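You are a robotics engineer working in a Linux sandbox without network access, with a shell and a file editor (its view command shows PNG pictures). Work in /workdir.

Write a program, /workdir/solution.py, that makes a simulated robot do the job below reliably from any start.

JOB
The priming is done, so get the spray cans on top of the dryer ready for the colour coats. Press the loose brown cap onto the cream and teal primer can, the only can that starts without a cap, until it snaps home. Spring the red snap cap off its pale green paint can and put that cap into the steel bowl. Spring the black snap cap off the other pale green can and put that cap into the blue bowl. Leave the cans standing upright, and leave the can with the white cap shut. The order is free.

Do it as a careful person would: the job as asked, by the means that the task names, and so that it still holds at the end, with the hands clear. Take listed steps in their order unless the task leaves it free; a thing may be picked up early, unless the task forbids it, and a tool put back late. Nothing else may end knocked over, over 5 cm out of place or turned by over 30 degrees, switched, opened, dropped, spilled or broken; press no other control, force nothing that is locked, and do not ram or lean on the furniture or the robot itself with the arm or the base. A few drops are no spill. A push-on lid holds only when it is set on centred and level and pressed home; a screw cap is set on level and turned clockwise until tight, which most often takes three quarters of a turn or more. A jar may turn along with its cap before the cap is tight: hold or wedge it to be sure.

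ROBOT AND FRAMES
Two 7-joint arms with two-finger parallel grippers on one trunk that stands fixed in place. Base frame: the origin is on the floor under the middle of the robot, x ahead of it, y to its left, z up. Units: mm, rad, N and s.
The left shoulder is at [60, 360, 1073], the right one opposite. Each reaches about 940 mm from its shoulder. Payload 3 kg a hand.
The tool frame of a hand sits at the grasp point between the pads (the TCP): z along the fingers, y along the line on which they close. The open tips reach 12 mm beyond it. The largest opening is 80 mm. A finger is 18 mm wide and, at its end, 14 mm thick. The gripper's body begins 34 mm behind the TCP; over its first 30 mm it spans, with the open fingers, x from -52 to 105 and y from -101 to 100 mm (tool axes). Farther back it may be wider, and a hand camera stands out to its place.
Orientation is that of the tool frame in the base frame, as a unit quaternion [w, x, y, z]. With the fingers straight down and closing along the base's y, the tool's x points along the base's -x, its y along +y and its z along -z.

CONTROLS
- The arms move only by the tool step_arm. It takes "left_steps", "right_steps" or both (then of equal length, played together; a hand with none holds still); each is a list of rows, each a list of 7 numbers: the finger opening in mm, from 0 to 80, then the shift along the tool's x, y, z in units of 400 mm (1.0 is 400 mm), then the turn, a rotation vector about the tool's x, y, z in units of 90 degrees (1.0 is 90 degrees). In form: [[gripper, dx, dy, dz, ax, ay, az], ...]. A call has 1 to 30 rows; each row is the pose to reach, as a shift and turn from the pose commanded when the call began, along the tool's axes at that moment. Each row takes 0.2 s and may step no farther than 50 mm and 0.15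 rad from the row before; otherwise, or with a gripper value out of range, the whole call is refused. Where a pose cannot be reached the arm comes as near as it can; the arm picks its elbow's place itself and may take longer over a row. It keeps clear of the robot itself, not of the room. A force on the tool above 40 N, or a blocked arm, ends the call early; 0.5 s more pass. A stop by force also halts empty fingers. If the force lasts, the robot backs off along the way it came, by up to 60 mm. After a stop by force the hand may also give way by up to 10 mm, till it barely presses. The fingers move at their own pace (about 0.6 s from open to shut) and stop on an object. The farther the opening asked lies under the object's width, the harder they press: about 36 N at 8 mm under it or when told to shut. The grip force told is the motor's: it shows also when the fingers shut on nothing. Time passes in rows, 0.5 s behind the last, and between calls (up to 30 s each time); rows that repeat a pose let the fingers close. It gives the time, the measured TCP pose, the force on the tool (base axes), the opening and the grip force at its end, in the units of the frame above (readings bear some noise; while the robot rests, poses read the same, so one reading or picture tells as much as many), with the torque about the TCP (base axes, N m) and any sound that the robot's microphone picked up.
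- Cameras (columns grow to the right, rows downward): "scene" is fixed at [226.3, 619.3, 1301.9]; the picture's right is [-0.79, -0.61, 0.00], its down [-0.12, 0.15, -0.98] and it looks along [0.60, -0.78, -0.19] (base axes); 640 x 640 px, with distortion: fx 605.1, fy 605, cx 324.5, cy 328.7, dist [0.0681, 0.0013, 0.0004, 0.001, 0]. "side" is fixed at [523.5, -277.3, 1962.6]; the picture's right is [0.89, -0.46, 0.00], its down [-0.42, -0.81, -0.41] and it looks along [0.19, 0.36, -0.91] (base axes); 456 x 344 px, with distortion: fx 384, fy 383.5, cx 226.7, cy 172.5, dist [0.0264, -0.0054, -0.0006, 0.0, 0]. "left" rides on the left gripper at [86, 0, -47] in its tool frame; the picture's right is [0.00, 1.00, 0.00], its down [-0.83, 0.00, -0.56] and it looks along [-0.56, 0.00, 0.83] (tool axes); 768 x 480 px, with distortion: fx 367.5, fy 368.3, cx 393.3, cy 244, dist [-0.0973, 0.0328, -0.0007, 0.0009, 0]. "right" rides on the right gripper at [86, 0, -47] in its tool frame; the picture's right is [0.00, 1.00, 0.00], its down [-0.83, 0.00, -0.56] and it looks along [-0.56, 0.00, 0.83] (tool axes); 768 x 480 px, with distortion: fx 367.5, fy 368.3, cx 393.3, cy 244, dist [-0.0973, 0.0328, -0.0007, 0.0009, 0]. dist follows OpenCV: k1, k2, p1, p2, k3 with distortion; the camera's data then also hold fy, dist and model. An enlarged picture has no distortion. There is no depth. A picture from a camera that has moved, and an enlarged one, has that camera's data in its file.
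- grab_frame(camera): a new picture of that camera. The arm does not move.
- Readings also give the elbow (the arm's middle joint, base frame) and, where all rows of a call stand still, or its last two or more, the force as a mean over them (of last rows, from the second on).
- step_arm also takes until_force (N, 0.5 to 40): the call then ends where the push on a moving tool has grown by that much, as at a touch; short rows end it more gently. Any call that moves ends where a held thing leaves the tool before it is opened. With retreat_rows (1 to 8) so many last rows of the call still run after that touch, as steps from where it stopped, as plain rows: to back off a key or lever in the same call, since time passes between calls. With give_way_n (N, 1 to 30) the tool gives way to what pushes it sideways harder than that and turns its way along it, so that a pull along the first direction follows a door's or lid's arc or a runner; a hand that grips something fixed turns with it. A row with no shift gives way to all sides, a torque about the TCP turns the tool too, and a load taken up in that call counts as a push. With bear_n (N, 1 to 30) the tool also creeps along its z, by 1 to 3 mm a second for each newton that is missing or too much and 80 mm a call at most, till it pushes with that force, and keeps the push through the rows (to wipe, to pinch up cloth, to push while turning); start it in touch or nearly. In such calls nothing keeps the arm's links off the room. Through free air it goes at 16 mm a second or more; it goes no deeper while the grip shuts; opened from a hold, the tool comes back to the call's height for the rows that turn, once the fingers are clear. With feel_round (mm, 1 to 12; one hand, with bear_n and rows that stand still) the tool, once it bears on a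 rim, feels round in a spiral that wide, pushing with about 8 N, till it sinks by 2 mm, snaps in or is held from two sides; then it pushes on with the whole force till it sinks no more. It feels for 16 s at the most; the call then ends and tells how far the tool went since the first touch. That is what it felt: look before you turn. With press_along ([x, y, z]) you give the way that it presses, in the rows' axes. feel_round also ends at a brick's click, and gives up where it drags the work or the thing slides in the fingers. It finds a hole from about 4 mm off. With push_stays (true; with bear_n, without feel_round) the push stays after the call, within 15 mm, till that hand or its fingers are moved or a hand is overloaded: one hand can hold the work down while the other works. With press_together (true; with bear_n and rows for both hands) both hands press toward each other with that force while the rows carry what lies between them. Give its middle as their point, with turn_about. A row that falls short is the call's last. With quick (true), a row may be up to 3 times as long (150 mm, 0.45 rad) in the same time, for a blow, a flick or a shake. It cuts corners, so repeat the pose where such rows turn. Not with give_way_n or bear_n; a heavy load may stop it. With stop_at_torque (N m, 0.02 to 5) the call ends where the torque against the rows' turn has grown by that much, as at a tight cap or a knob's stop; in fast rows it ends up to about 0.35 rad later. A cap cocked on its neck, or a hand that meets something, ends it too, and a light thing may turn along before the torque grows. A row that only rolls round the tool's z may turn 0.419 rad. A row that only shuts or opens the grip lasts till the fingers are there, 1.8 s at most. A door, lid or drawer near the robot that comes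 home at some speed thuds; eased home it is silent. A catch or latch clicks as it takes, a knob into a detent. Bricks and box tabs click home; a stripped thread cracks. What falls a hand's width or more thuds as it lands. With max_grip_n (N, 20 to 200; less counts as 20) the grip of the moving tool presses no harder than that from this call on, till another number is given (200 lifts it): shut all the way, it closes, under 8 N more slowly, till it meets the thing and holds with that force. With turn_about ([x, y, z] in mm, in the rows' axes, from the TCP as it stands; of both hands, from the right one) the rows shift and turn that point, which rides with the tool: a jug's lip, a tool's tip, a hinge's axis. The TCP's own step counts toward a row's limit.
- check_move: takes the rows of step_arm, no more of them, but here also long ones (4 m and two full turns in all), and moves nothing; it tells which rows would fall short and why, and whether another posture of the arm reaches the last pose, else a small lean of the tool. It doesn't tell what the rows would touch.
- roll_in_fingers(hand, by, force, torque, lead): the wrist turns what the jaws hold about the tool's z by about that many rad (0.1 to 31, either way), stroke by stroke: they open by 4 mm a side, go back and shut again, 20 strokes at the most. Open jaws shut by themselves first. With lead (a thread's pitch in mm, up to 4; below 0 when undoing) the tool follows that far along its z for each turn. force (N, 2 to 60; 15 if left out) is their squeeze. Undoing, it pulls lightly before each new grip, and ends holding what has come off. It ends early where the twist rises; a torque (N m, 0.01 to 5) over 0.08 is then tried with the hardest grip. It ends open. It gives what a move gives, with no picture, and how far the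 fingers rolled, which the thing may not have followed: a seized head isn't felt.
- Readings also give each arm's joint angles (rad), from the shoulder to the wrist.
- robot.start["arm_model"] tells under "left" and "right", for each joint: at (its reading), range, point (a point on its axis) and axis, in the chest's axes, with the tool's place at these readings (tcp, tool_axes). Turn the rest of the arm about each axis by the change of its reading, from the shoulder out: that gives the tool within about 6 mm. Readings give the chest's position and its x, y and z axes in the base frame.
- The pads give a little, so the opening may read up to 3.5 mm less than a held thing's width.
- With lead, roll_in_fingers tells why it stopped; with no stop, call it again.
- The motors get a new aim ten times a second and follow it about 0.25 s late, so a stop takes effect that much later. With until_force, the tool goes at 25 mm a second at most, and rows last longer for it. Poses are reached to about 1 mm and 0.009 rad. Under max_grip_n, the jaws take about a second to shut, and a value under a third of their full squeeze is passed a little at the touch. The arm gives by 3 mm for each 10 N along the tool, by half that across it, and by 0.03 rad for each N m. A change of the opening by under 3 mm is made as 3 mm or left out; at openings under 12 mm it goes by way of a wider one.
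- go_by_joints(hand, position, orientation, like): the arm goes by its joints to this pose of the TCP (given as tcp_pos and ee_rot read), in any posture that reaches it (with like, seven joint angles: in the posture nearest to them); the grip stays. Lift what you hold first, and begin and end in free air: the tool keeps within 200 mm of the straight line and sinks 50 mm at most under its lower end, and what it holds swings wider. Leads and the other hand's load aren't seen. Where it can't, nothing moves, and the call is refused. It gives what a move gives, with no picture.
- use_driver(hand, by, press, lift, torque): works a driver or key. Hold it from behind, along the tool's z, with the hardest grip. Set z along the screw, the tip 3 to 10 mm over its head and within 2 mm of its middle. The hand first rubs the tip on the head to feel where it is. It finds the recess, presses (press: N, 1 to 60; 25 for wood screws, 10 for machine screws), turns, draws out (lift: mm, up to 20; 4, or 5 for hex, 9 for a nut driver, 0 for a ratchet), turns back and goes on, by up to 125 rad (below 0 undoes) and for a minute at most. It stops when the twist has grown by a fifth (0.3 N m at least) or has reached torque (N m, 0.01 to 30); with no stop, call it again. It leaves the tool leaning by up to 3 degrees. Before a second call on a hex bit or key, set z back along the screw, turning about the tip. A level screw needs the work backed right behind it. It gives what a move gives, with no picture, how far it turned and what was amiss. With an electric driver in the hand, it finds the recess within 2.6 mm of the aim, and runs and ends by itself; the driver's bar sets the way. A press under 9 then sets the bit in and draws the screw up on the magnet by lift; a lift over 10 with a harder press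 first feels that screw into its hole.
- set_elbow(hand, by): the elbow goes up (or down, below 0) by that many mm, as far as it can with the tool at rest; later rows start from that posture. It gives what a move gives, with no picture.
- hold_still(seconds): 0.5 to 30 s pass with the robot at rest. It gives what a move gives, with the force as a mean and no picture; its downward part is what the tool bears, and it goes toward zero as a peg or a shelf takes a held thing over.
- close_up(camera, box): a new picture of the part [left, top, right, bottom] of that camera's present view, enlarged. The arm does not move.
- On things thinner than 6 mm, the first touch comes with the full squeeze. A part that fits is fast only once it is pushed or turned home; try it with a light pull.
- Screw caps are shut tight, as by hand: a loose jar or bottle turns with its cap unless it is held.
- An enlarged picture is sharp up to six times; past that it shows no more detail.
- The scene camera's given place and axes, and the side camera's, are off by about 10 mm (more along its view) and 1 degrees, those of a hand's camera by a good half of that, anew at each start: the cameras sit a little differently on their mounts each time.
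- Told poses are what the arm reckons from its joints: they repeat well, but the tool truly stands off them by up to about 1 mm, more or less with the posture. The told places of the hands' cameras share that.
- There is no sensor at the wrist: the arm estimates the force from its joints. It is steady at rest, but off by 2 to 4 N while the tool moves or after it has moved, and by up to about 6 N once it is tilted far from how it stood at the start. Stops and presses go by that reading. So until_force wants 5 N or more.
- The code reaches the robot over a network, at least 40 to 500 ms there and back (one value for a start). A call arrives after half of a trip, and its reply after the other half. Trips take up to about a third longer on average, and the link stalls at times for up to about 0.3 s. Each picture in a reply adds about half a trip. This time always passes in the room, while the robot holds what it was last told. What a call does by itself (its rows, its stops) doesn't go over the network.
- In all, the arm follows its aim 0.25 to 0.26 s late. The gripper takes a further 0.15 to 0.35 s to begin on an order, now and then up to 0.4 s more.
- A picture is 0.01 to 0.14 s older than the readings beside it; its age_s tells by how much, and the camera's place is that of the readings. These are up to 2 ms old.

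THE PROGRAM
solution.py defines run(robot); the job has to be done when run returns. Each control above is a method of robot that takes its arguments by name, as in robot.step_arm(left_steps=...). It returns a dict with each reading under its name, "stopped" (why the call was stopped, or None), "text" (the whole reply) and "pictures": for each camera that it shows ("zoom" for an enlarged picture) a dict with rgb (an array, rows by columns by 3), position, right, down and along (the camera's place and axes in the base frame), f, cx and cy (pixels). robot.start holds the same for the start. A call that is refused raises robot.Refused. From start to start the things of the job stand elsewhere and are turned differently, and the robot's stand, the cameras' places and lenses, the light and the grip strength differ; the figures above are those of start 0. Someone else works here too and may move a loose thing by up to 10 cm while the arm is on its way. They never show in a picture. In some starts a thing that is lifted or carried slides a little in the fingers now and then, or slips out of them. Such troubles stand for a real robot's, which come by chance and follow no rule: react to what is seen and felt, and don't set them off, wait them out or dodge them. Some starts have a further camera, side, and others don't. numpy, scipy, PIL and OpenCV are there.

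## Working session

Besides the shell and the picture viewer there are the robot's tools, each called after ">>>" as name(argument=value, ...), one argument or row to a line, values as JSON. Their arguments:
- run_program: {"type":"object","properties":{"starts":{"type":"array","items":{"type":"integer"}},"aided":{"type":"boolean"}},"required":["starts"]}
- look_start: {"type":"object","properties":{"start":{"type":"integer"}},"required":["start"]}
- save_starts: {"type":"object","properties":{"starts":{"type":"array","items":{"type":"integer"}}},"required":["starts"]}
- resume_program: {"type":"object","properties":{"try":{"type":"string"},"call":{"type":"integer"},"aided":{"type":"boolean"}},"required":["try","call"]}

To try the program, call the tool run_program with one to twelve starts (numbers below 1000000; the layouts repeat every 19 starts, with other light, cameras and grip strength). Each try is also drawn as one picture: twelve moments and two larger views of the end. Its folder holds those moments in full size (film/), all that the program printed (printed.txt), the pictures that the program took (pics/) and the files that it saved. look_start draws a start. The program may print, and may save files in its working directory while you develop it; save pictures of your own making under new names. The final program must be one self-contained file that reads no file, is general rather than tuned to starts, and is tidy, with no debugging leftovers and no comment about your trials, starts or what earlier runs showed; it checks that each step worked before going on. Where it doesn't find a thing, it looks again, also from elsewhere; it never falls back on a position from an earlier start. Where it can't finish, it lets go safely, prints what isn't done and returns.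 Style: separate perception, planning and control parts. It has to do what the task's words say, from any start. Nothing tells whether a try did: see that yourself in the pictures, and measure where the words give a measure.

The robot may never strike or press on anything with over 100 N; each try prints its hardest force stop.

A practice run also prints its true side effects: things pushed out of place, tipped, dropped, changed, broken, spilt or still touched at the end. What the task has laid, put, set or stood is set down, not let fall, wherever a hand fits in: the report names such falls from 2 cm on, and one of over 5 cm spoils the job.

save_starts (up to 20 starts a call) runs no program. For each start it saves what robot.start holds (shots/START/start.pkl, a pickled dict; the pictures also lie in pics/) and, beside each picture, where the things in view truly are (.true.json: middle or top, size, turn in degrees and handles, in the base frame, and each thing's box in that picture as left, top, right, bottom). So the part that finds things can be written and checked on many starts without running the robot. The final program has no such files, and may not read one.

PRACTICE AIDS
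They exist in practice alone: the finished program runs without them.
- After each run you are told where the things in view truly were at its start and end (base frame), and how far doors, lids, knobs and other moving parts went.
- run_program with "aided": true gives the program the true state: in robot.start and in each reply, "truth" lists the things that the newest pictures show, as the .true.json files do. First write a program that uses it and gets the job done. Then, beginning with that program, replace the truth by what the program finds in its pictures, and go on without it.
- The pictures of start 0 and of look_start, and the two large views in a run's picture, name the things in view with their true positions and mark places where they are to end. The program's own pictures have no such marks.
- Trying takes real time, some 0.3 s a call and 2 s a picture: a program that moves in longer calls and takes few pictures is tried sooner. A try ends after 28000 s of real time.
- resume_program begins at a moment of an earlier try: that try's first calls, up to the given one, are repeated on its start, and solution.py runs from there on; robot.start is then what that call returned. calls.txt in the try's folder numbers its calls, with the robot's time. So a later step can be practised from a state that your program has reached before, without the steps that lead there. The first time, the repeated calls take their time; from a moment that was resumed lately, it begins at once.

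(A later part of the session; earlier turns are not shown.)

View /workdir/dev/m_scene.png

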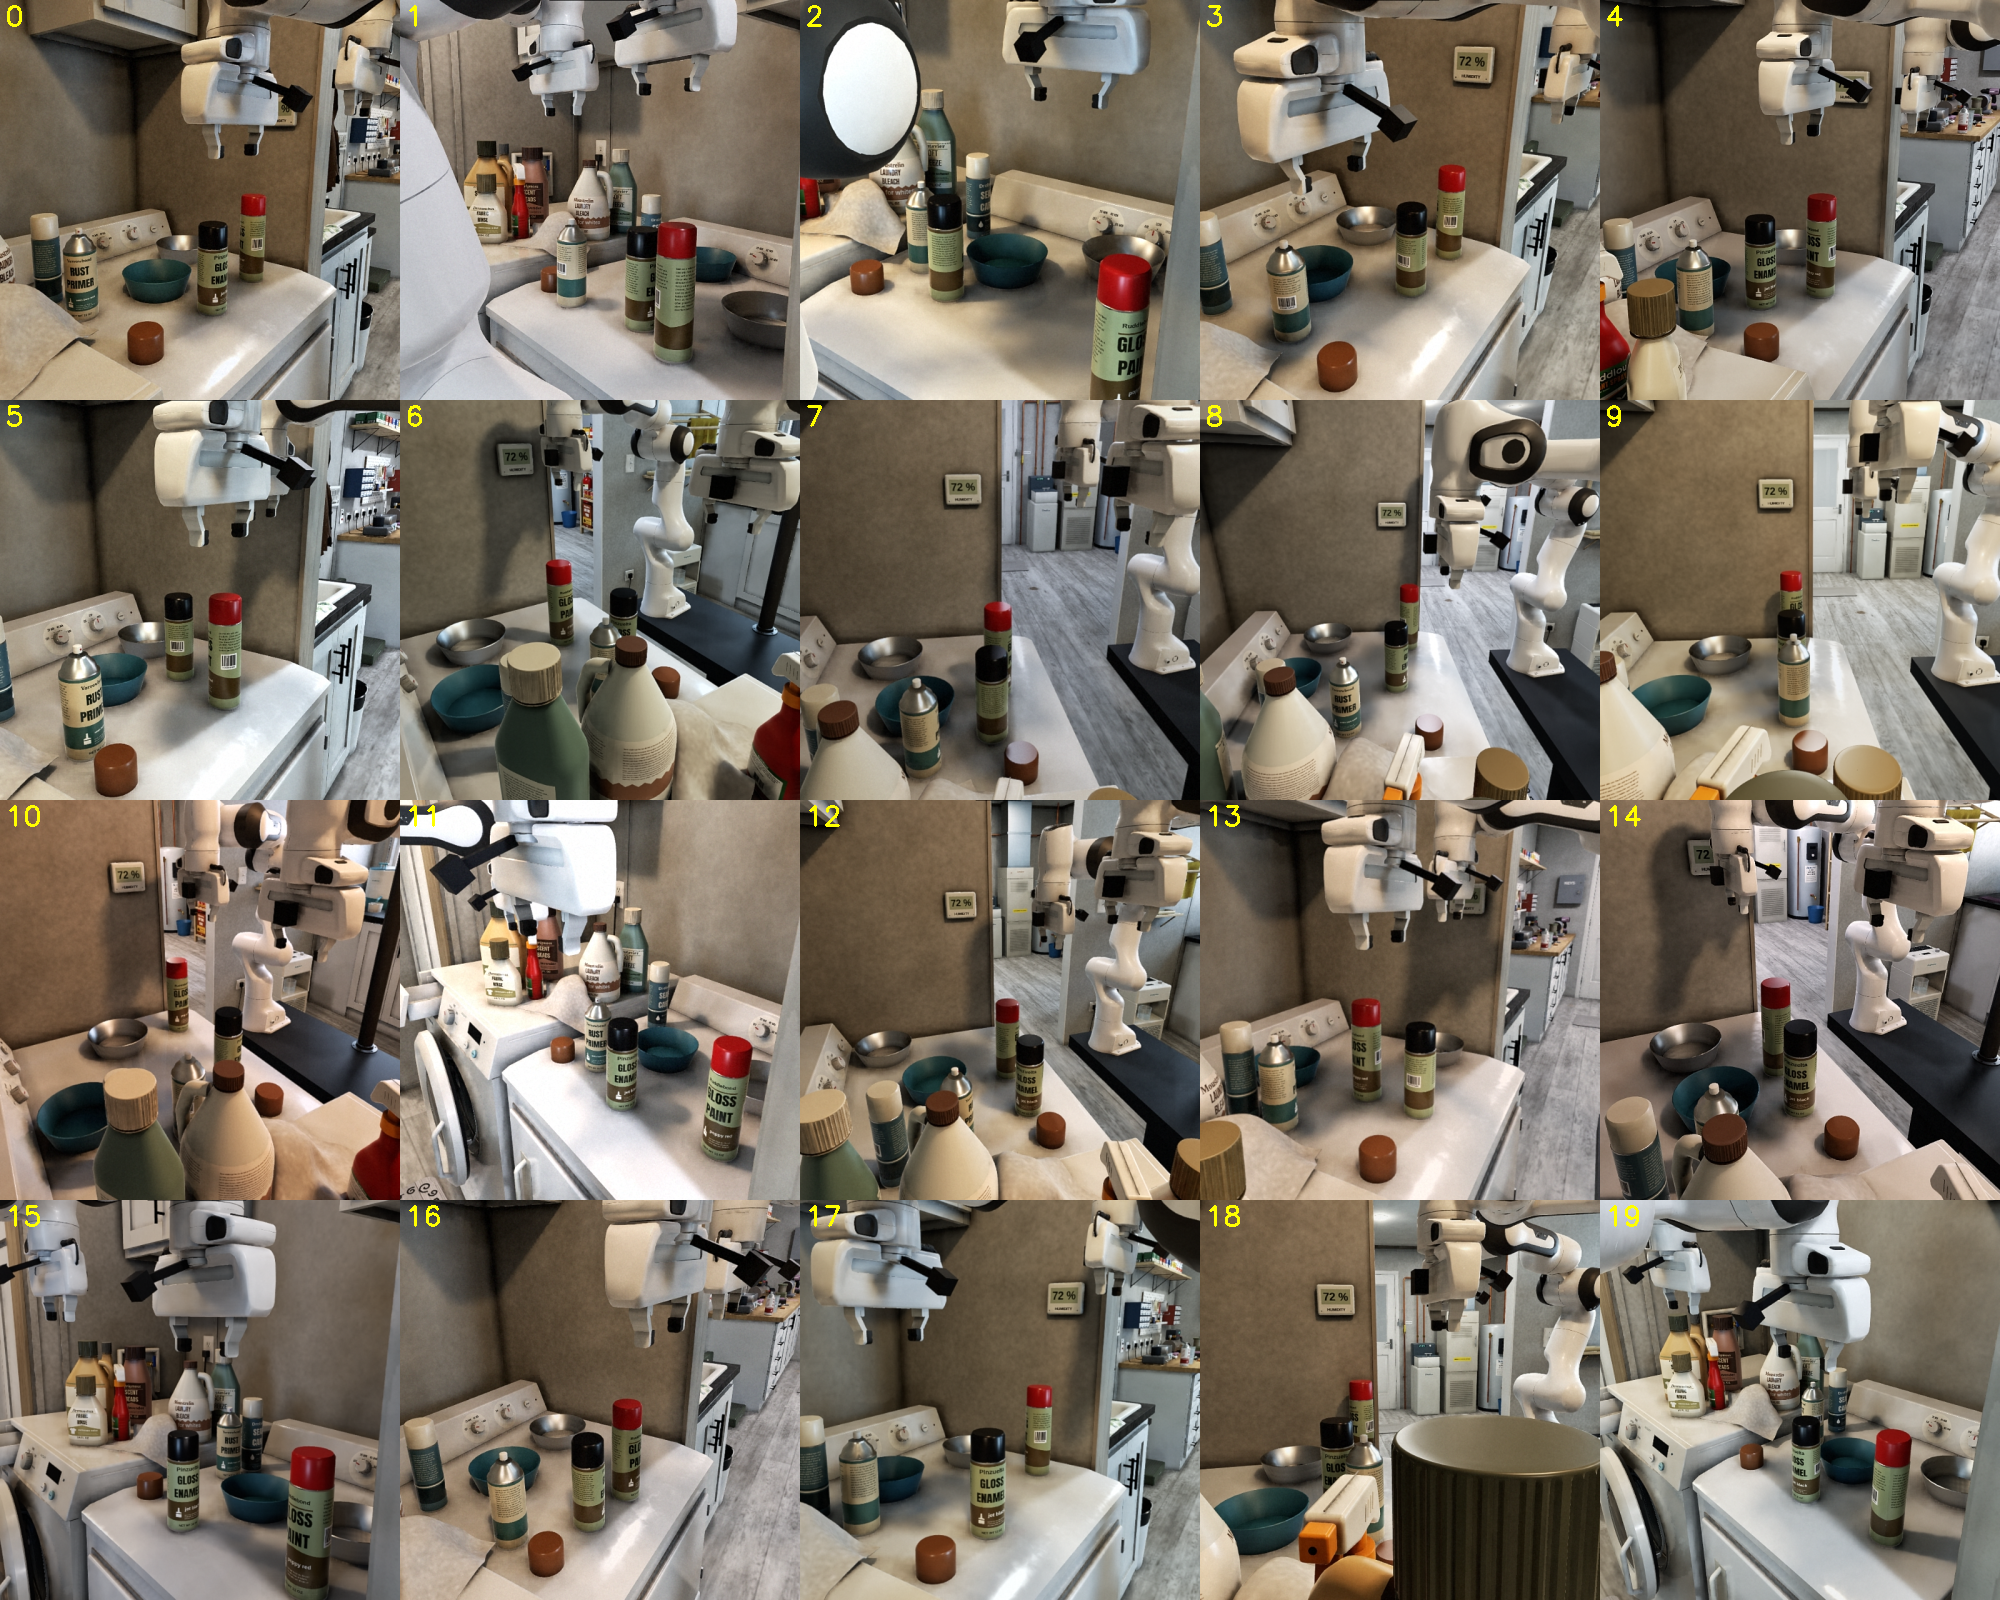

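View /workdir/dev/m_side.png

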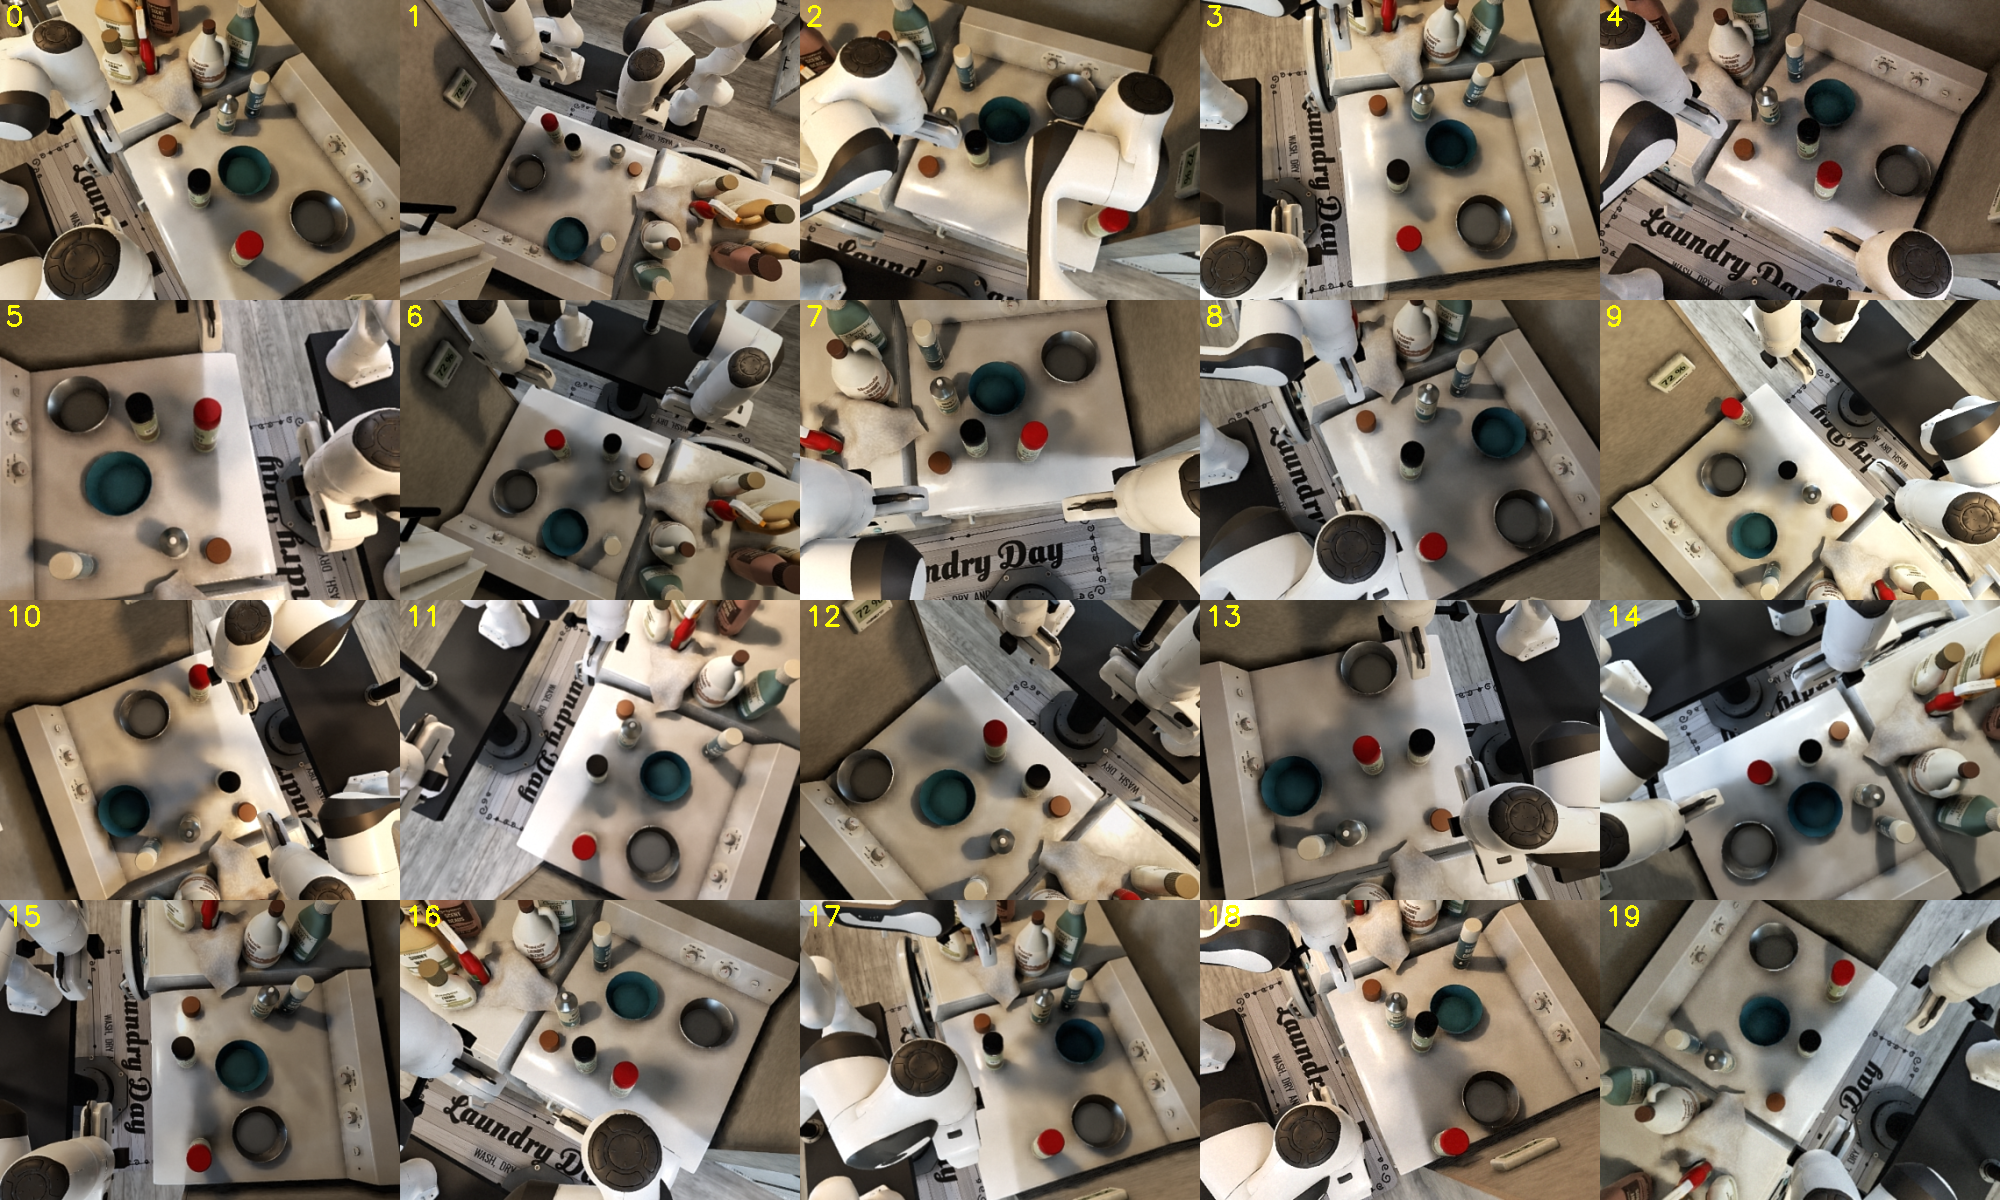

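View /workdir/dev/m_right.png

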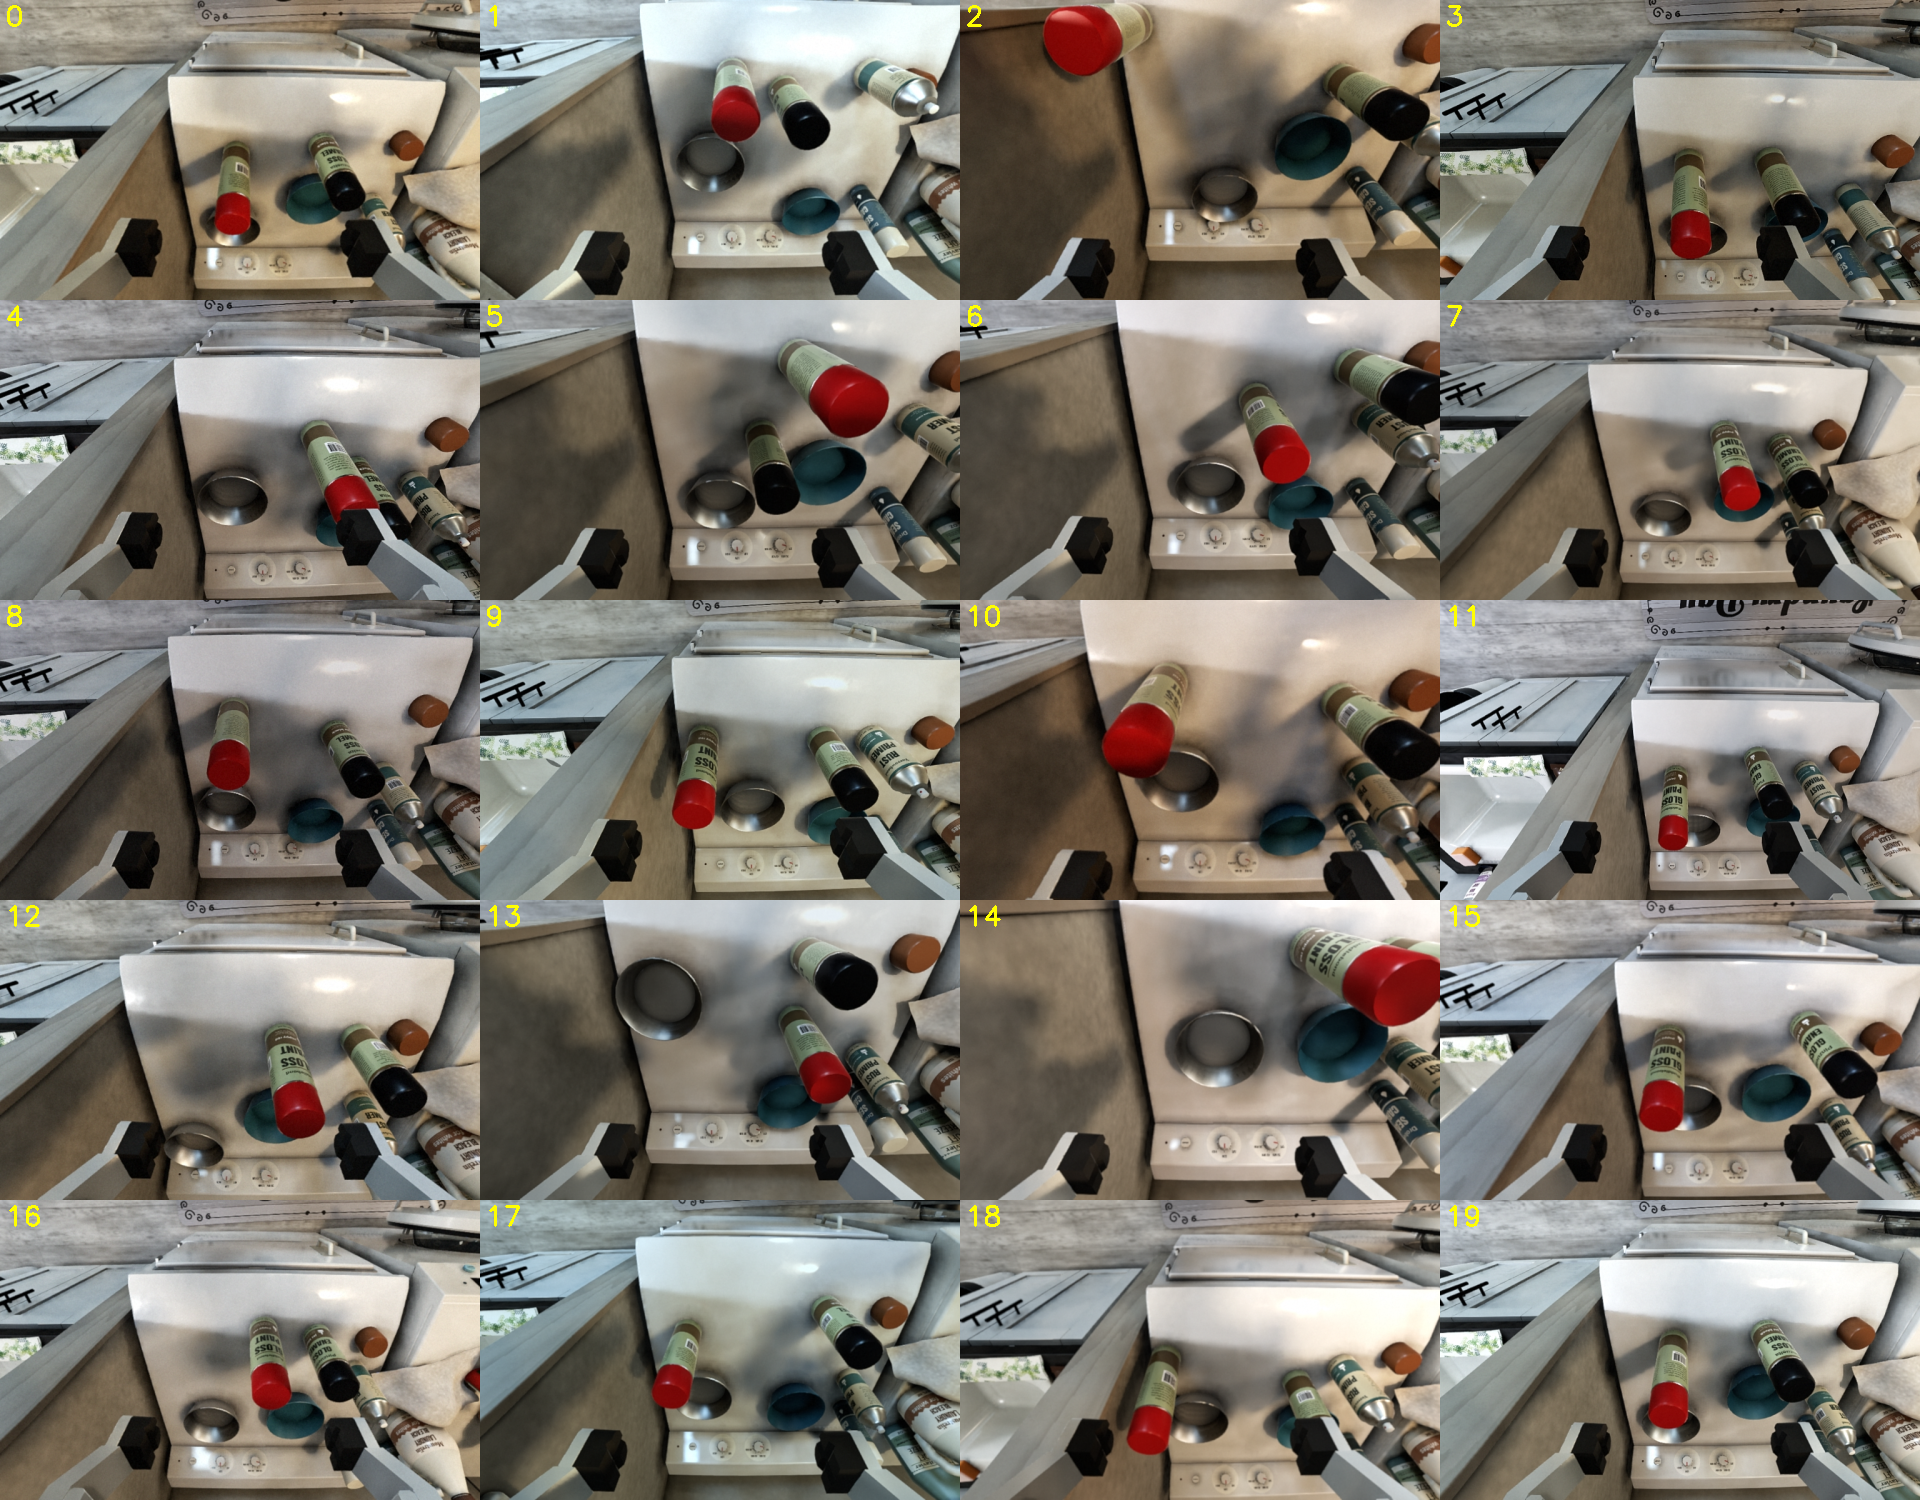

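```bash
cd /workdir; cat > dev/xlib.py <<'E'
import numpy as np, pickle
from scipy.spatial.transform import Rotation as Rot
np.set_printoptions(precision=1,suppress=True,linewidth=200)
def qR(q): return Rot.from_quat([q[1],q[2],q[3],q[0]]).as_matrix()
def Rq(R):
    q=Rot.from_matrix(R).as_quat(); return [float(q[3]),float(q[0]),float(q[1]),float(q[2])]
def toolR(yaw,tilt,flip=False):
    R=Rot.from_euler('z',yaw,degrees=True).as_matrix()@Rot.from_euler('y',-tilt,degrees=True).as_matrix()@np.diag([-1.,1,-1])
    return R@np.diag([-1.,-1,1]) if flip else R
class X:
    def __init__(s,robot):
        s.r=robot; s.last=robot.start; s.g={'left':80,'right':80}; s.truth={}; s.up(robot.start)
    def up(s,r):
        if 'left_tcp_pos' in r: s.last=r
        t=r.get('truth')
        if t:
            for th in (t['things'] if isinstance(t,dict) else t): s.truth[th['name']]=th
        return r
    def pose(s,h): return np.array(s.last[h+'_tcp_pos']),qR(s.last[h+'_ee_rot'])
    def show(s,tag,h):
        r=s.last
        extra=[l for l in r['text'].split('\n') if not l.startswith(('left_','right_','chest','t:'))]
        print(tag,'t',r['t'],h,r[h+'_tcp_pos'],'F',r[h+'_contact_force'],'T',r[h+'_wrist_torque'],'w',r[h+'_gripper_width'],r[h+'_gripper_force'],r['stopped'],extra)
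    def th(s,*names):
        s.up(s.r.grab_frame(camera='side'))
        for n in names:
            t=s.truth.get(n); print('    ',n,t and (t['centre'],t['tilt'],t['yaw']))
    def move(s,h,p=None,R=None,g=None,step=40,astep=0.13,hold=0,d=None,**kw):
        p0,R0=s.pose(h)
        if d is not None: p=p0+np.array(d)
        p=p0 if p is None else np.array(p,float); R=R0 if R is None else R
        if g is not None: s.g[h]=g
        dp=R0.T@(p-p0); rv=Rot.from_matrix(R0.T@R).as_rotvec()
        n=max(1,int(np.ceil(max(np.linalg.norm(dp)/step,np.linalg.norm(rv)/astep))))
        n=min(n,30-hold)
        rows=[[s.g[h],*(dp*(i+1)/n/400),*(rv*(i+1)/n/(np.pi/2))] for i in range(n)]
        rows+=[rows[-1]]*hold
        rows=[[float(v) for v in r] for r in rows]
        return s.up(s.r.step_arm(**{h+'_steps':rows},**kw))
E
cat dev/xlib.py - > solution.py <<'E'
def run(robot):
    x=X(robot)
    print(type(robot.start['truth']), [m for m in dir(robot) if not m.startswith('_')])
    c=np.array(x.truth['red paint can cap']['centre'])
    r=x.move('right',c+[0,0,100],toolR(0,0)); print(r['text']); print(list(r), list(r['pictures']))
    x.move('right',c+[0,0,4]); x.show('down','right')
    for g in (64,60,0):
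        x.move('right',g=g,hold=4); x.show('grip%d'%g,'right')
        x.th('red paint can','red paint can cap')
    for i in range(4):
        x.move('right',d=[0,0,4],step=2,hold=3); x.show('up','right')
        x.th('red paint can','red paint can cap')
    x.move('right',d=[0,0,-15],step=2,hold=3); x.show('dn','right')
    x.move('right',g=0,hold=6,max_grip_n=200); x.show('hard','right')
    for i in range(3):
        x.move('right',d=[0,0,4],step=2,hold=3); x.show('up','right')
        x.th('red paint can','red paint can cap')
    x.move('right',d=[0,0,-12],step=2,hold=3); x.show('dn','right')
    x.move('right',g=80,hold=4)
    x.move('right',d=[0,0,100])
E
```

```text
(no output)
```

>>> run_program(
  starts=[0],
  aided=true,
)

```text
start 0: the program ran to its end; ended at 42 s after 27 calls; force stops 0; side effects: none; picture: runs/002_start0/film.png
truly, at the start (base frame, mm): primer can middle [874.0, 192.0, 1007.0], turned -128.0 degrees; red paint can middle [695.0, -215.0, 1023.0], turned 121.0 degrees; red paint can cap middle [695.0, -215.0, 1116.0], turned 121.0 degrees; dog food bowl middle [952.0, -229.0, 935.0], turned 121.0 degrees; black paint can middle [669.0, -1.0, 1007.0], turned -93.0 degrees; black paint can cap middle [669.0, -1.0, 1084.0], turned -93.0 degrees; dog water bowl middle [834.0, 5.0, 938.0], turned 88.0 degrees; primer can cap middle [660.0, 210.0, 934.0], turned 0.0 degrees; fabric rinse bottle cap middle [635.0, 520.0, 1146.0], turned -48.0 degrees; fabric rinse bottle middle [635.0, 520.0, 1069.0], turned -48.0 degrees
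truly, at the end (base frame, mm): primer can middle [874.0, 192.0, 1007.0], turned -128.0 degrees; red paint can middle [694.0, -218.0, 1023.0], turned 119.0 degrees; red paint can cap middle [694.0, -218.0, 1116.0], turned 119.0 degrees; dog food bowl middle [952.0, -229.0, 935.0], turned 121.0 degrees; black paint can middle [669.0, -1.0, 1007.0], turned -93.0 degrees; black paint can cap middle [669.0, -1.0, 1084.0], turned -93.0 degrees; dog water bowl middle [834.0, 5.0, 938.0], turned 88.0 degrees; primer can cap middle [660.0, 210.0, 934.0], turned 0.0 degrees; fabric rinse bottle cap middle [635.0, 520.0, 1146.0], turned -48.0 degrees; fabric rinse bottle middle [635.0, 520.0, 1069.0], turned -48.0 degrees
0, 1116.0], 0, 121.0)
up t 13.5 right [695.4, -214.9, 1122.3] F [-1.0, 0.4, -5.2] T [0.0, -0.2, -0.11] w 61.9 34.7 None ["right joints allow a turn about the tool's z of: [1.92, -4.014]"]
     red paint can ([695.0, -215.0, 1026.0], 0, 121.0)
     red paint can cap ([695.0, -215.0, 1119.0], 0, 121.0)
up t 16.0 right [695.8, -214.9, 1127.7] F [-0.2, 0.2, -5.6] T [-0.08, -0.08, -0.09] w 61.9 34.3 None ["right joints allow a turn about the tool's z of: [1.92, -4.014]"]
     red paint can ([695.0, -215.0, 1031.0], 0, 121.0)
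     red paint can cap ([695.0, -215.0, 1125.0], 0, 121.0)
up t 18.6 right [695.8, -214.6, 1131.2] F [-0.3, 0.7, -5.0] T [0.01, -0.13, -0.12] w 61.9 34.2 None ["right joints allow a turn about the tool's z of: [1.92, -4.014]"]
     red paint can ([695.0, -215.0, 1035.0], 0, 121.0)
     red paint can cap ([695.0, -215.0, 1128.0], 0, 121.0)
up t 21.3 right [696.0, -214.7, 1135.7] F [-0.6, -0.1, -5.0] T [0.06, -0.13, -0.08] w 61.9 33.8 None ["right joints allow a turn about the tool's z of: [1.92, -4.014]"]
     red paint can ([695.0, -215.0, 1039.0], 0, 121.0)
     red paint can cap ([696.0, -215.0, 1132.0], 0, 121.0)
dn t 24.9 right [695.6, -215.0, 1120.2] F [0.0, 0.6, -1.9] T [-0.07, 0.0, 0.01] w 61.9 34.0 None ["right joints allow a turn about the tool's z of: [1.92, -4.014]"]
hard t 27.1 right [695.6, -215.0, 1120.2] F [-0.1, 0.6, -2.0] T [-0.07, -0.03, 0.01] w 61.9 33.5 None ["right joints allow a turn about the tool's z of: [1.92, -4.014]"]
up t 29.3 right [695.8, -214.7, 1124.5] F [0.5, 0.1, -3.9] T [-0.04, 0.02, -0.18] w 61.9 33.9 None ["right joints allow a turn about the tool's z of: [1.92, -4.014]"]
     red paint can ([695.0, -216.0, 1028.0], 1, 121.0)
     red paint can cap ([696.0, -215.0, 1122.0], 1, 121.0)
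up t 31.9 right [695.7, -214.2, 1128.3] F [-0.5, 0.5, -4.7] T [-0.05, -0.08, -0.18] w 61.9 33.6 None ["right joints allow a turn about the tool's z of: [1.92, -4.014]"]
     red paint can ([695.0, -215.0, 1032.0], 1, 120.0)
     red paint can cap ([695.0, -214.0, 1125.0], 1, 120.0)
up t 34.5 right [696.0, -214.4, 1132.5] F [-0.5, 0.7, -5.2] T [-0.15, -0.07, -0.22] w 61.5 32.5 None ["right joints allow a turn about the tool's z of: [1.92, -4.014]"]
     red paint can ([695.0, -215.0, 1036.0], 1, 120.0)
     red paint can cap ([695.0, -215.0, 1129.0], 1, 120.0)
dn t 38.0 right [696.1, -214.9, 1120.6] F [-0.3, 0.8, -0.9] T [-0.18, -0.08, 0.06] w 61.4 32.7 None ["right joints allow a turn about the tool's z of: [1.92, -4.014]"]
```

```bash
cd /workdir; ls runs/002_start0 runs/002_start0/*/ | head -80; head -c 3800 runs/002_start0/printed.txt; head -5 runs/002_start0/calls.txt | cut -c1-200
```

```text
runs/002_start0:
calls.txt
film
film.png
pics
printed.txt
solution.py

runs/002_start0/film/:
00_0s.png
01_6s.png
02_6s.png
03_11s.png
04_16s.png
05_22s.png
06_22s.png
07_27s.png
08_32s.png
09_38s.png
10_38s.png
11_42s.png

runs/002_start0/pics/:
000_left.json
000_left.png
000_right.json
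000_right.png
000_scene.json
000_scene.png
000_side.json
000_side.png
005_side.json
005_side.png
007_side.json
007_side.png
010_side.json
010_side.png
012_side.json
012_side.png
014_side.json
014_side.png
017_side.json
017_side.png
019_side.json
019_side.png
025_side.json
025_side.png
027_side.json
027_side.png
030_side.json
030_side.png
<class 'list'> ['Refused', 'start']
t: 2.3
left_tcp_pos: [508.8, 166.1, 1280.2]
left_ee_rot: [0.001, 0.0, 1.0, 0.0]
left_contact_force: [0.8, -0.4, -0.7]
left_wrist_torque: [-0.07, 0.07, -0.08]
left_gripper_width: 80.1
left_gripper_force: 0.1
left_joint angles: [0.272, -0.201, 0.117, 1.756, 0.023, 1.583, 0.387]
left_elbow: [74.1, 345.9, 1399.2]
right_tcp_pos: [694.9, -215.5, 1216.7]
right_ee_rot: [-0.001, 0.0, 1.0, 0.0]
right_contact_force: [0.1, 0.8, 0.2]
right_wrist_torque: [-0.17, -0.12, -0.11]
right_gripper_width: 80.1
right_gripper_force: 0.1
right_joint angles: [0.148, 0.326, 0.096, 1.26, -0.03, 1.56, 0.241]
right_elbow: [236.1, -326.1, 1346.0]
right joints allow a turn about the tool's z of: [1.92, -4.014]
chest position: [-0.3, -0.0, 1073.1]
chest axes: [[1.0, 0.0, 0.0003], [0.0, 1.0, 0.0], [-0.0003, 0.0, 1.0]]
['stopped', 'text', 't', 'left_tcp_pos', 'left_ee_rot', 'left_contact_force', 'left_wrist_torque', 'left_gripper_width', 'left_gripper_force', 'left_joint angles', 'left_elbow', 'right_tcp_pos', 'right_ee_rot', 'right_contact_force', 'right_wrist_torque', 'right_gripper_width', 'right_gripper_force', 'right_joint angles', 'right_elbow', "right joints allow a turn about the tool's z of", 'chest position', 'chest axes', 'truth', 'pictures'] []
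down t 3.8 right [695.3, -214.7, 1119.6] F [-0.6, 0.9, 1.2] T [-0.01, -0.07, 0.0] w 80.1 0.1 None ["right joints allow a turn about the tool's z of: [1.92, -4.014]"]
grip64 t 6.0 right [695.4, -214.7, 1119.5] F [-0.4, 0.8, 0.8] T [0.0, -0.07, 0.01] w 63.9 0.0 None ["right joints allow a turn about the tool's z of: [1.92, -4.014]"]
     red paint can ([695.0, -215.0, 1023.0], 0, 121.0)
     red paint can cap ([695.0, -215.0, 1116.0], 0, 121.0)
grip60 t 8.5 right [695.4, -214.8, 1119.5] F [-0.4, 0.6, 0.8] T [0.0, -0.06, 0.01] w 62.4 8.6 None ["right joints allow a turn about the tool's z of: [1.92, -4.014]"]
     red paint can ([695.0, -215.0, 1023.0], 0, 121.0)
     red paint can cap ([695.0, -215.0, 1117.0], 0, 121.0)
grip0 t 11.1 right [695.4, -214.9, 1119.5] F [-0.6, 0.6, 0.9] T [0.03, -0.08, 0.01] w 62.1 33.8 None ["right joints allow a turn about the tool's z of: [1.92, -4.014]"]
     red paint can ([695.0, -215.0, 1023.0], 0, 121.0)
     red paint can cap ([695.0, -215.0, 1116.0], 0, 121.0)
up t 13.5 right [695.4, -214.9, 1122.3] F [-1.0, 0.4, -5.2] T [0.0, -0.2, -0.11] w 61.9 34.7 None ["right joints allow a turn about the tool's z of: [1.92, -4.014]"]
     red paint can ([695.0, -215.0, 1026.0], 0, 121.0)
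     red paint can cap ([695.0, -215.0, 1119.0], 0, 121.0)
up t 16.0 right [695.8, -214.9, 1127.7] F [-0.2, 0.2, -5.6] T [-0.08, -0.08, -0.09] w 61.9 34.3 None ["right joints allow a turn about the tool's z of: [1.92, -4.014]"]
     red paint can ([695.0, -215.0, 1031.0], 0, 121.0)
     red paint can cap ([695.0, -215.0, 1125.0], 0, 121.0)
up t 18.6 right [695.8, -214.6, 1131.2] F [-0.3, 0.7, -5.0] T [0.01, -0.13, -0.12] w 61.9 34.2 None ["right joints allow a turn about the tool's z of: [1.92, -4.014]"]
     red paint can ([695.0, -215.0, 1035.0], 0, 121.0)
     red paint can cap ([695.0, -215.0, 1128.0], 0, 121.0)
up t 21.3 right [696.0, -214.7, 1135.7] F [-0.6, -0.1, -5.0] T [0.06, -0.13, -0.08] w 61.9 33.8 None ["right joints allow a turn about the tool's z of: [1.92, -4.014]"]
     red paint can ([695.0, -215.0, 1039.0], 0, 121.0)
     red paint can cap ([696.0, -215.0, 1132.0], 0, 121.0)
dn t 24.9 right [695.6, -215.0, 1120.2] F [0.0, 0.6, -1.9] T [-0.07, 0.0, 0.01] w 61.9 34.0 None ["right joints allow a turn about the tool's z of: [1.92, -4.014]"]
hard t 27.1 right [695.6, -215.0, 1120.2] F [-0.1, 0.6, -2.0] T [-0.07, -0.03, 0.01] w 61.9 33.5 None ["right joints allow a turn about the tool's z of: [1.92, -4.014]"]
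up t 29.3 right [695.8, -214.7, 1124.5] F [0.5, 01 2.3 s step_arm
2 3.8 s step_arm
3 6.0 s step_arm
4 6.5 s grab_frame
5 8.5 s step_arm
```

View /workdir/runs/002_start0/film.png

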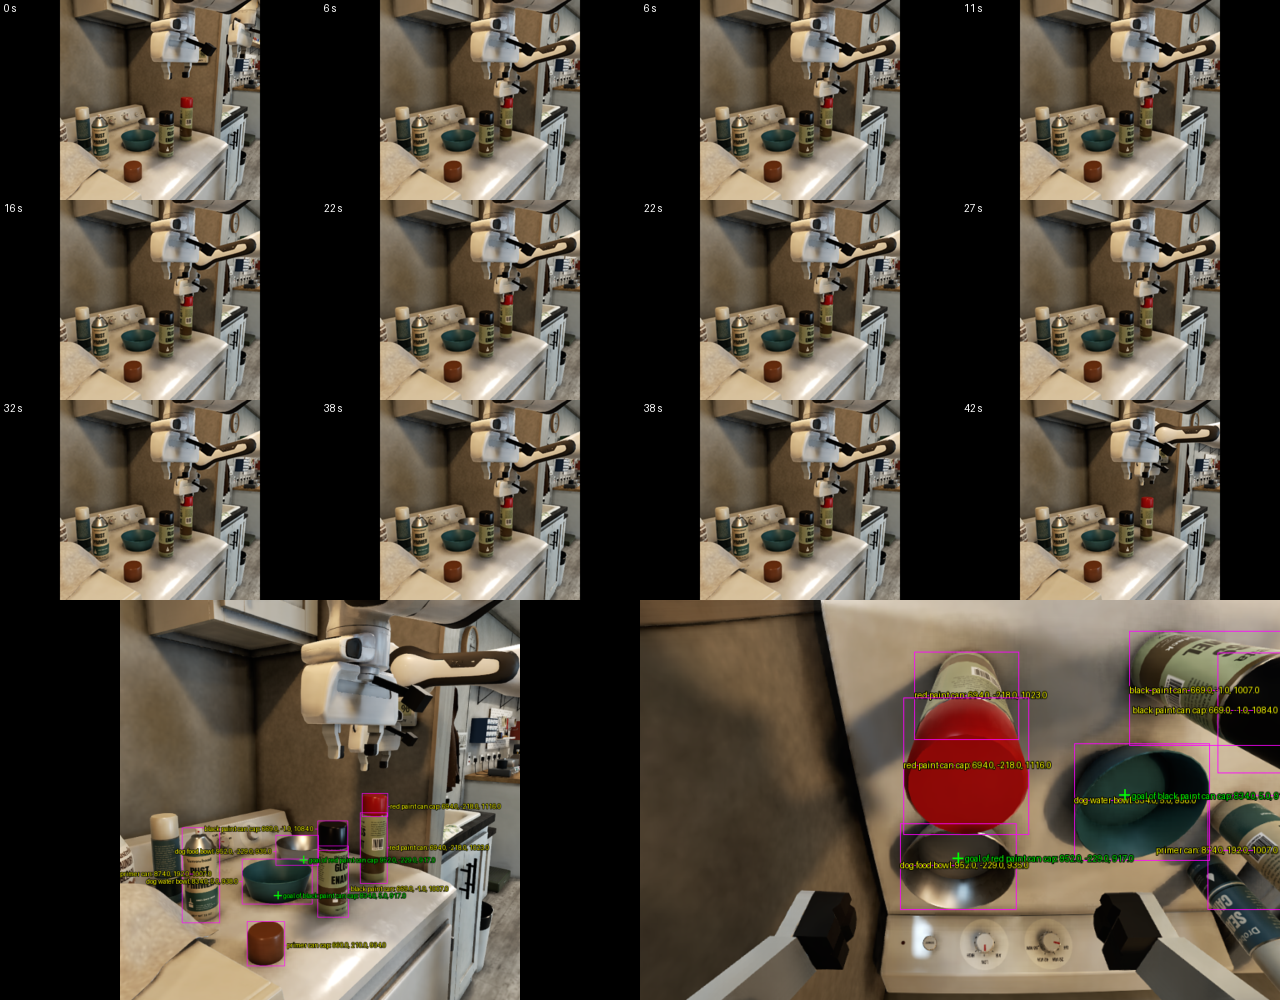

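```bash
cd /workdir; cat > dev/cam.py <<'E'
import numpy as np,cv2,pickle,json,glob
def proj(p,P):
    P=np.asarray(P,float)-np.asarray(p['position'])
    z=P@np.asarray(p['along']); x=(P@np.asarray(p['right']))/z; y=(P@np.asarray(p['down']))/z
    k1,k2,p1,p2,k3=p.get('dist',[0]*5); r2=x*x+y*y; k=1+k1*r2+k2*r2*r2+k3*r2**3
    xd=x*k+2*p1*x*y+p2*(r2+2*x*x); yd=y*k+p1*(r2+2*y*y)+2*p2*x*y
    u=p['f']*xd+p['cx']; v=p.get('fy',p['f'])*yd+p['cy']
    bad=(z<=0)|(r2>3)
    return np.stack([np.where(bad,-1e4,u),np.where(bad,-1e4,v)],-1)
def ray(p,uv):
    K=np.array([[p['f'],0,p['cx']],[0,p.get('fy',p['f']),p['cy']],[0,0,1]])
    n=cv2.undistortPoints(np.array(uv,float).reshape(-1,1,2),K,np.array(p.get('dist',[0]*5),float)).reshape(-1,2)
    d=n[:,:1]*np.array(p['right'])+n[:,1:]*np.array(p['down'])+np.array(p['along'])
    return d/np.linalg.norm(d,axis=1,keepdims=True)
def onplane(p,uv,ax,val):
    d=ray(p,uv); o=np.array(p['position']); return o+d*((val-o[ax])/d[:,ax])[:,None]
def load(i): return pickle.load(open(f'/workdir/shots/{i}/start.pkl','rb'))
def truth(i):
    th={}
    for f in glob.glob(f'/workdir/shots/{i}/pics/*.true.json'):
        for t in json.load(open(f))['things']: th[t['name']]=t
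    return th
def ortho(p,ax,val,ar,br,s=1.0,off=(0,0,0),grid=True):
    a=np.arange(ar[0],ar[1],s*np.sign(ar[1]-ar[0])); b=np.arange(br[0],br[1],s*np.sign(br[1]-br[0]))
    A,B=np.meshgrid(a,b,indexing='ij'); V=np.full_like(A,val)
    P={2:(A,B,V),1:(B,V,A),0:(V,B,A)}[ax]
    uv=proj(p,np.stack(P,-1)+np.array(off)).astype(np.float32)
    im=cv2.remap(np.ascontiguousarray(p['rgb'][:,:,::-1]),uv[...,0],uv[...,1],cv2.INTER_LINEAR)
    if grid:
        for i,v in enumerate(a):
            if abs(v/100-round(v/100))*100<s/2-1e-6: im[i,::4]=(0,255,255); cv2.putText(im,str(int(round(v))),(0,i),0,0.4,(0,255,0))
        for i,v in enumerate(b):
            if abs(v/100-round(v/100))*100<s/2-1e-6: im[::4,i]=(0,255,255); cv2.putText(im,str(int(round(v))),(i,12),0,0.4,(0,255,0))
    return im
OFF={0:(0,0),1:(-150,0),2:(-150,-100),3:(0,0),4:(-50,50),5:(-50,0),6:(-100,0),7:(0,50),8:(-100,0),9:(-50,50),10:(-150,0),11:(0,-50),12:(-50,0),13:(-150,0),14:(-100,50),15:(-50,0),16:(-50,0),17:(-100,-50),18:(0,50)}
E
cat > dev/t1.py <<'E'
import sys; sys.path.insert(0,'dev')
from cam import *
ims=[]
for i,c in [(0,'right'),(3,'left'),(3,'side'),(1,'right')]:
    ims.append(ortho(load(i)['pictures'][c],2,910,(1350,400),(500,-600),1.5,off=(*OFF[i],0)))
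cv2.imwrite('dev/o.png',np.vstack([np.hstack(ims[:2]),np.hstack(ims[2:])]))
E
python3 dev/t1.py
```

```text
(no output)
```

View /workdir/dev/o.png

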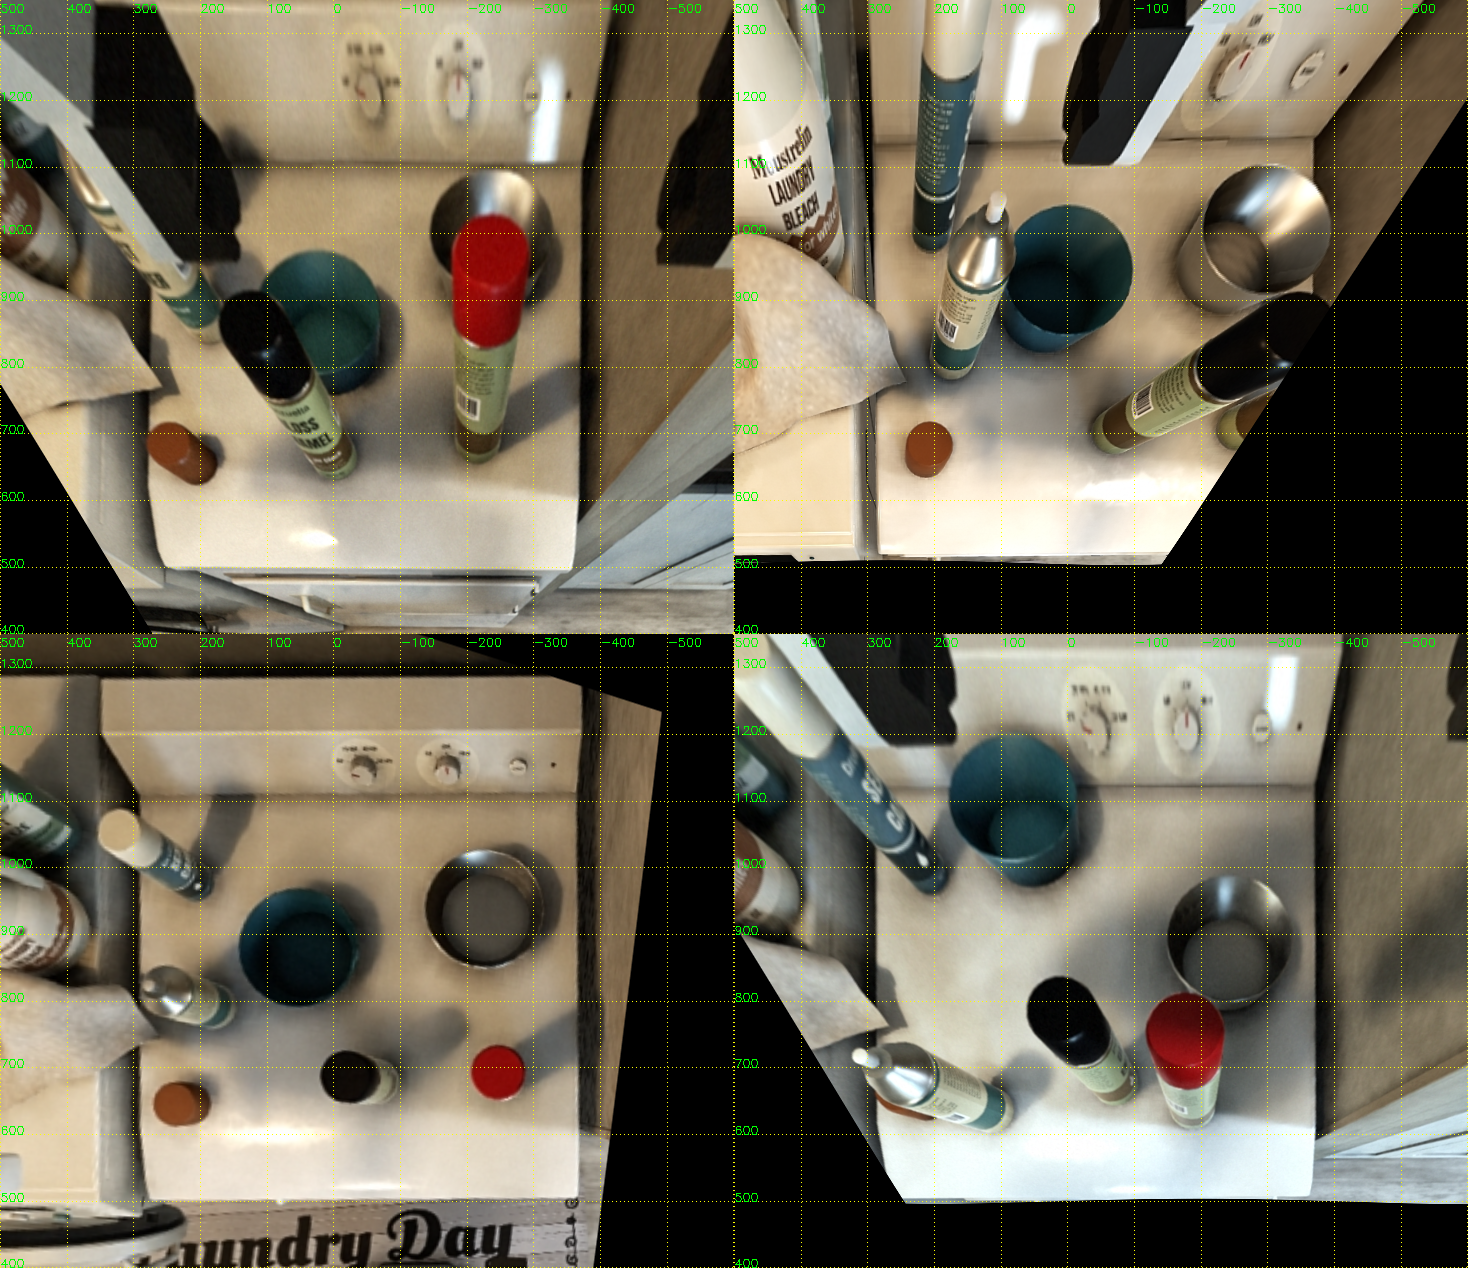

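```bash
cd /workdir; cat > dev/t1.py <<'E'
import sys; sys.path.insert(0,'dev')
from cam import *
ims=[]
for i,c in [(0,'scene'),(3,'scene'),(8,'scene'),(10,'scene'),(6,'side'),(16,'scene')]:
    ims.append(ortho(load(i)['pictures'][c],1,-400,(1700,800),(1400,400),2,off=(*OFF[i],0)))
a=np.vstack([np.hstack(ims[:3]),np.hstack(ims[3:])])
ims=[]
for i,c in [(0,'scene'),(15,'scene'),(1,'scene')]:
    ims.append(ortho(load(i)['pictures'][c],0,950,(1700,800),(500,-500),2,off=(*OFF[i],0)))
cv2.imwrite('dev/o.png',np.vstack([a,np.hstack(ims)]))
E
python3 dev/t1.py
```

```text
(no output)
```

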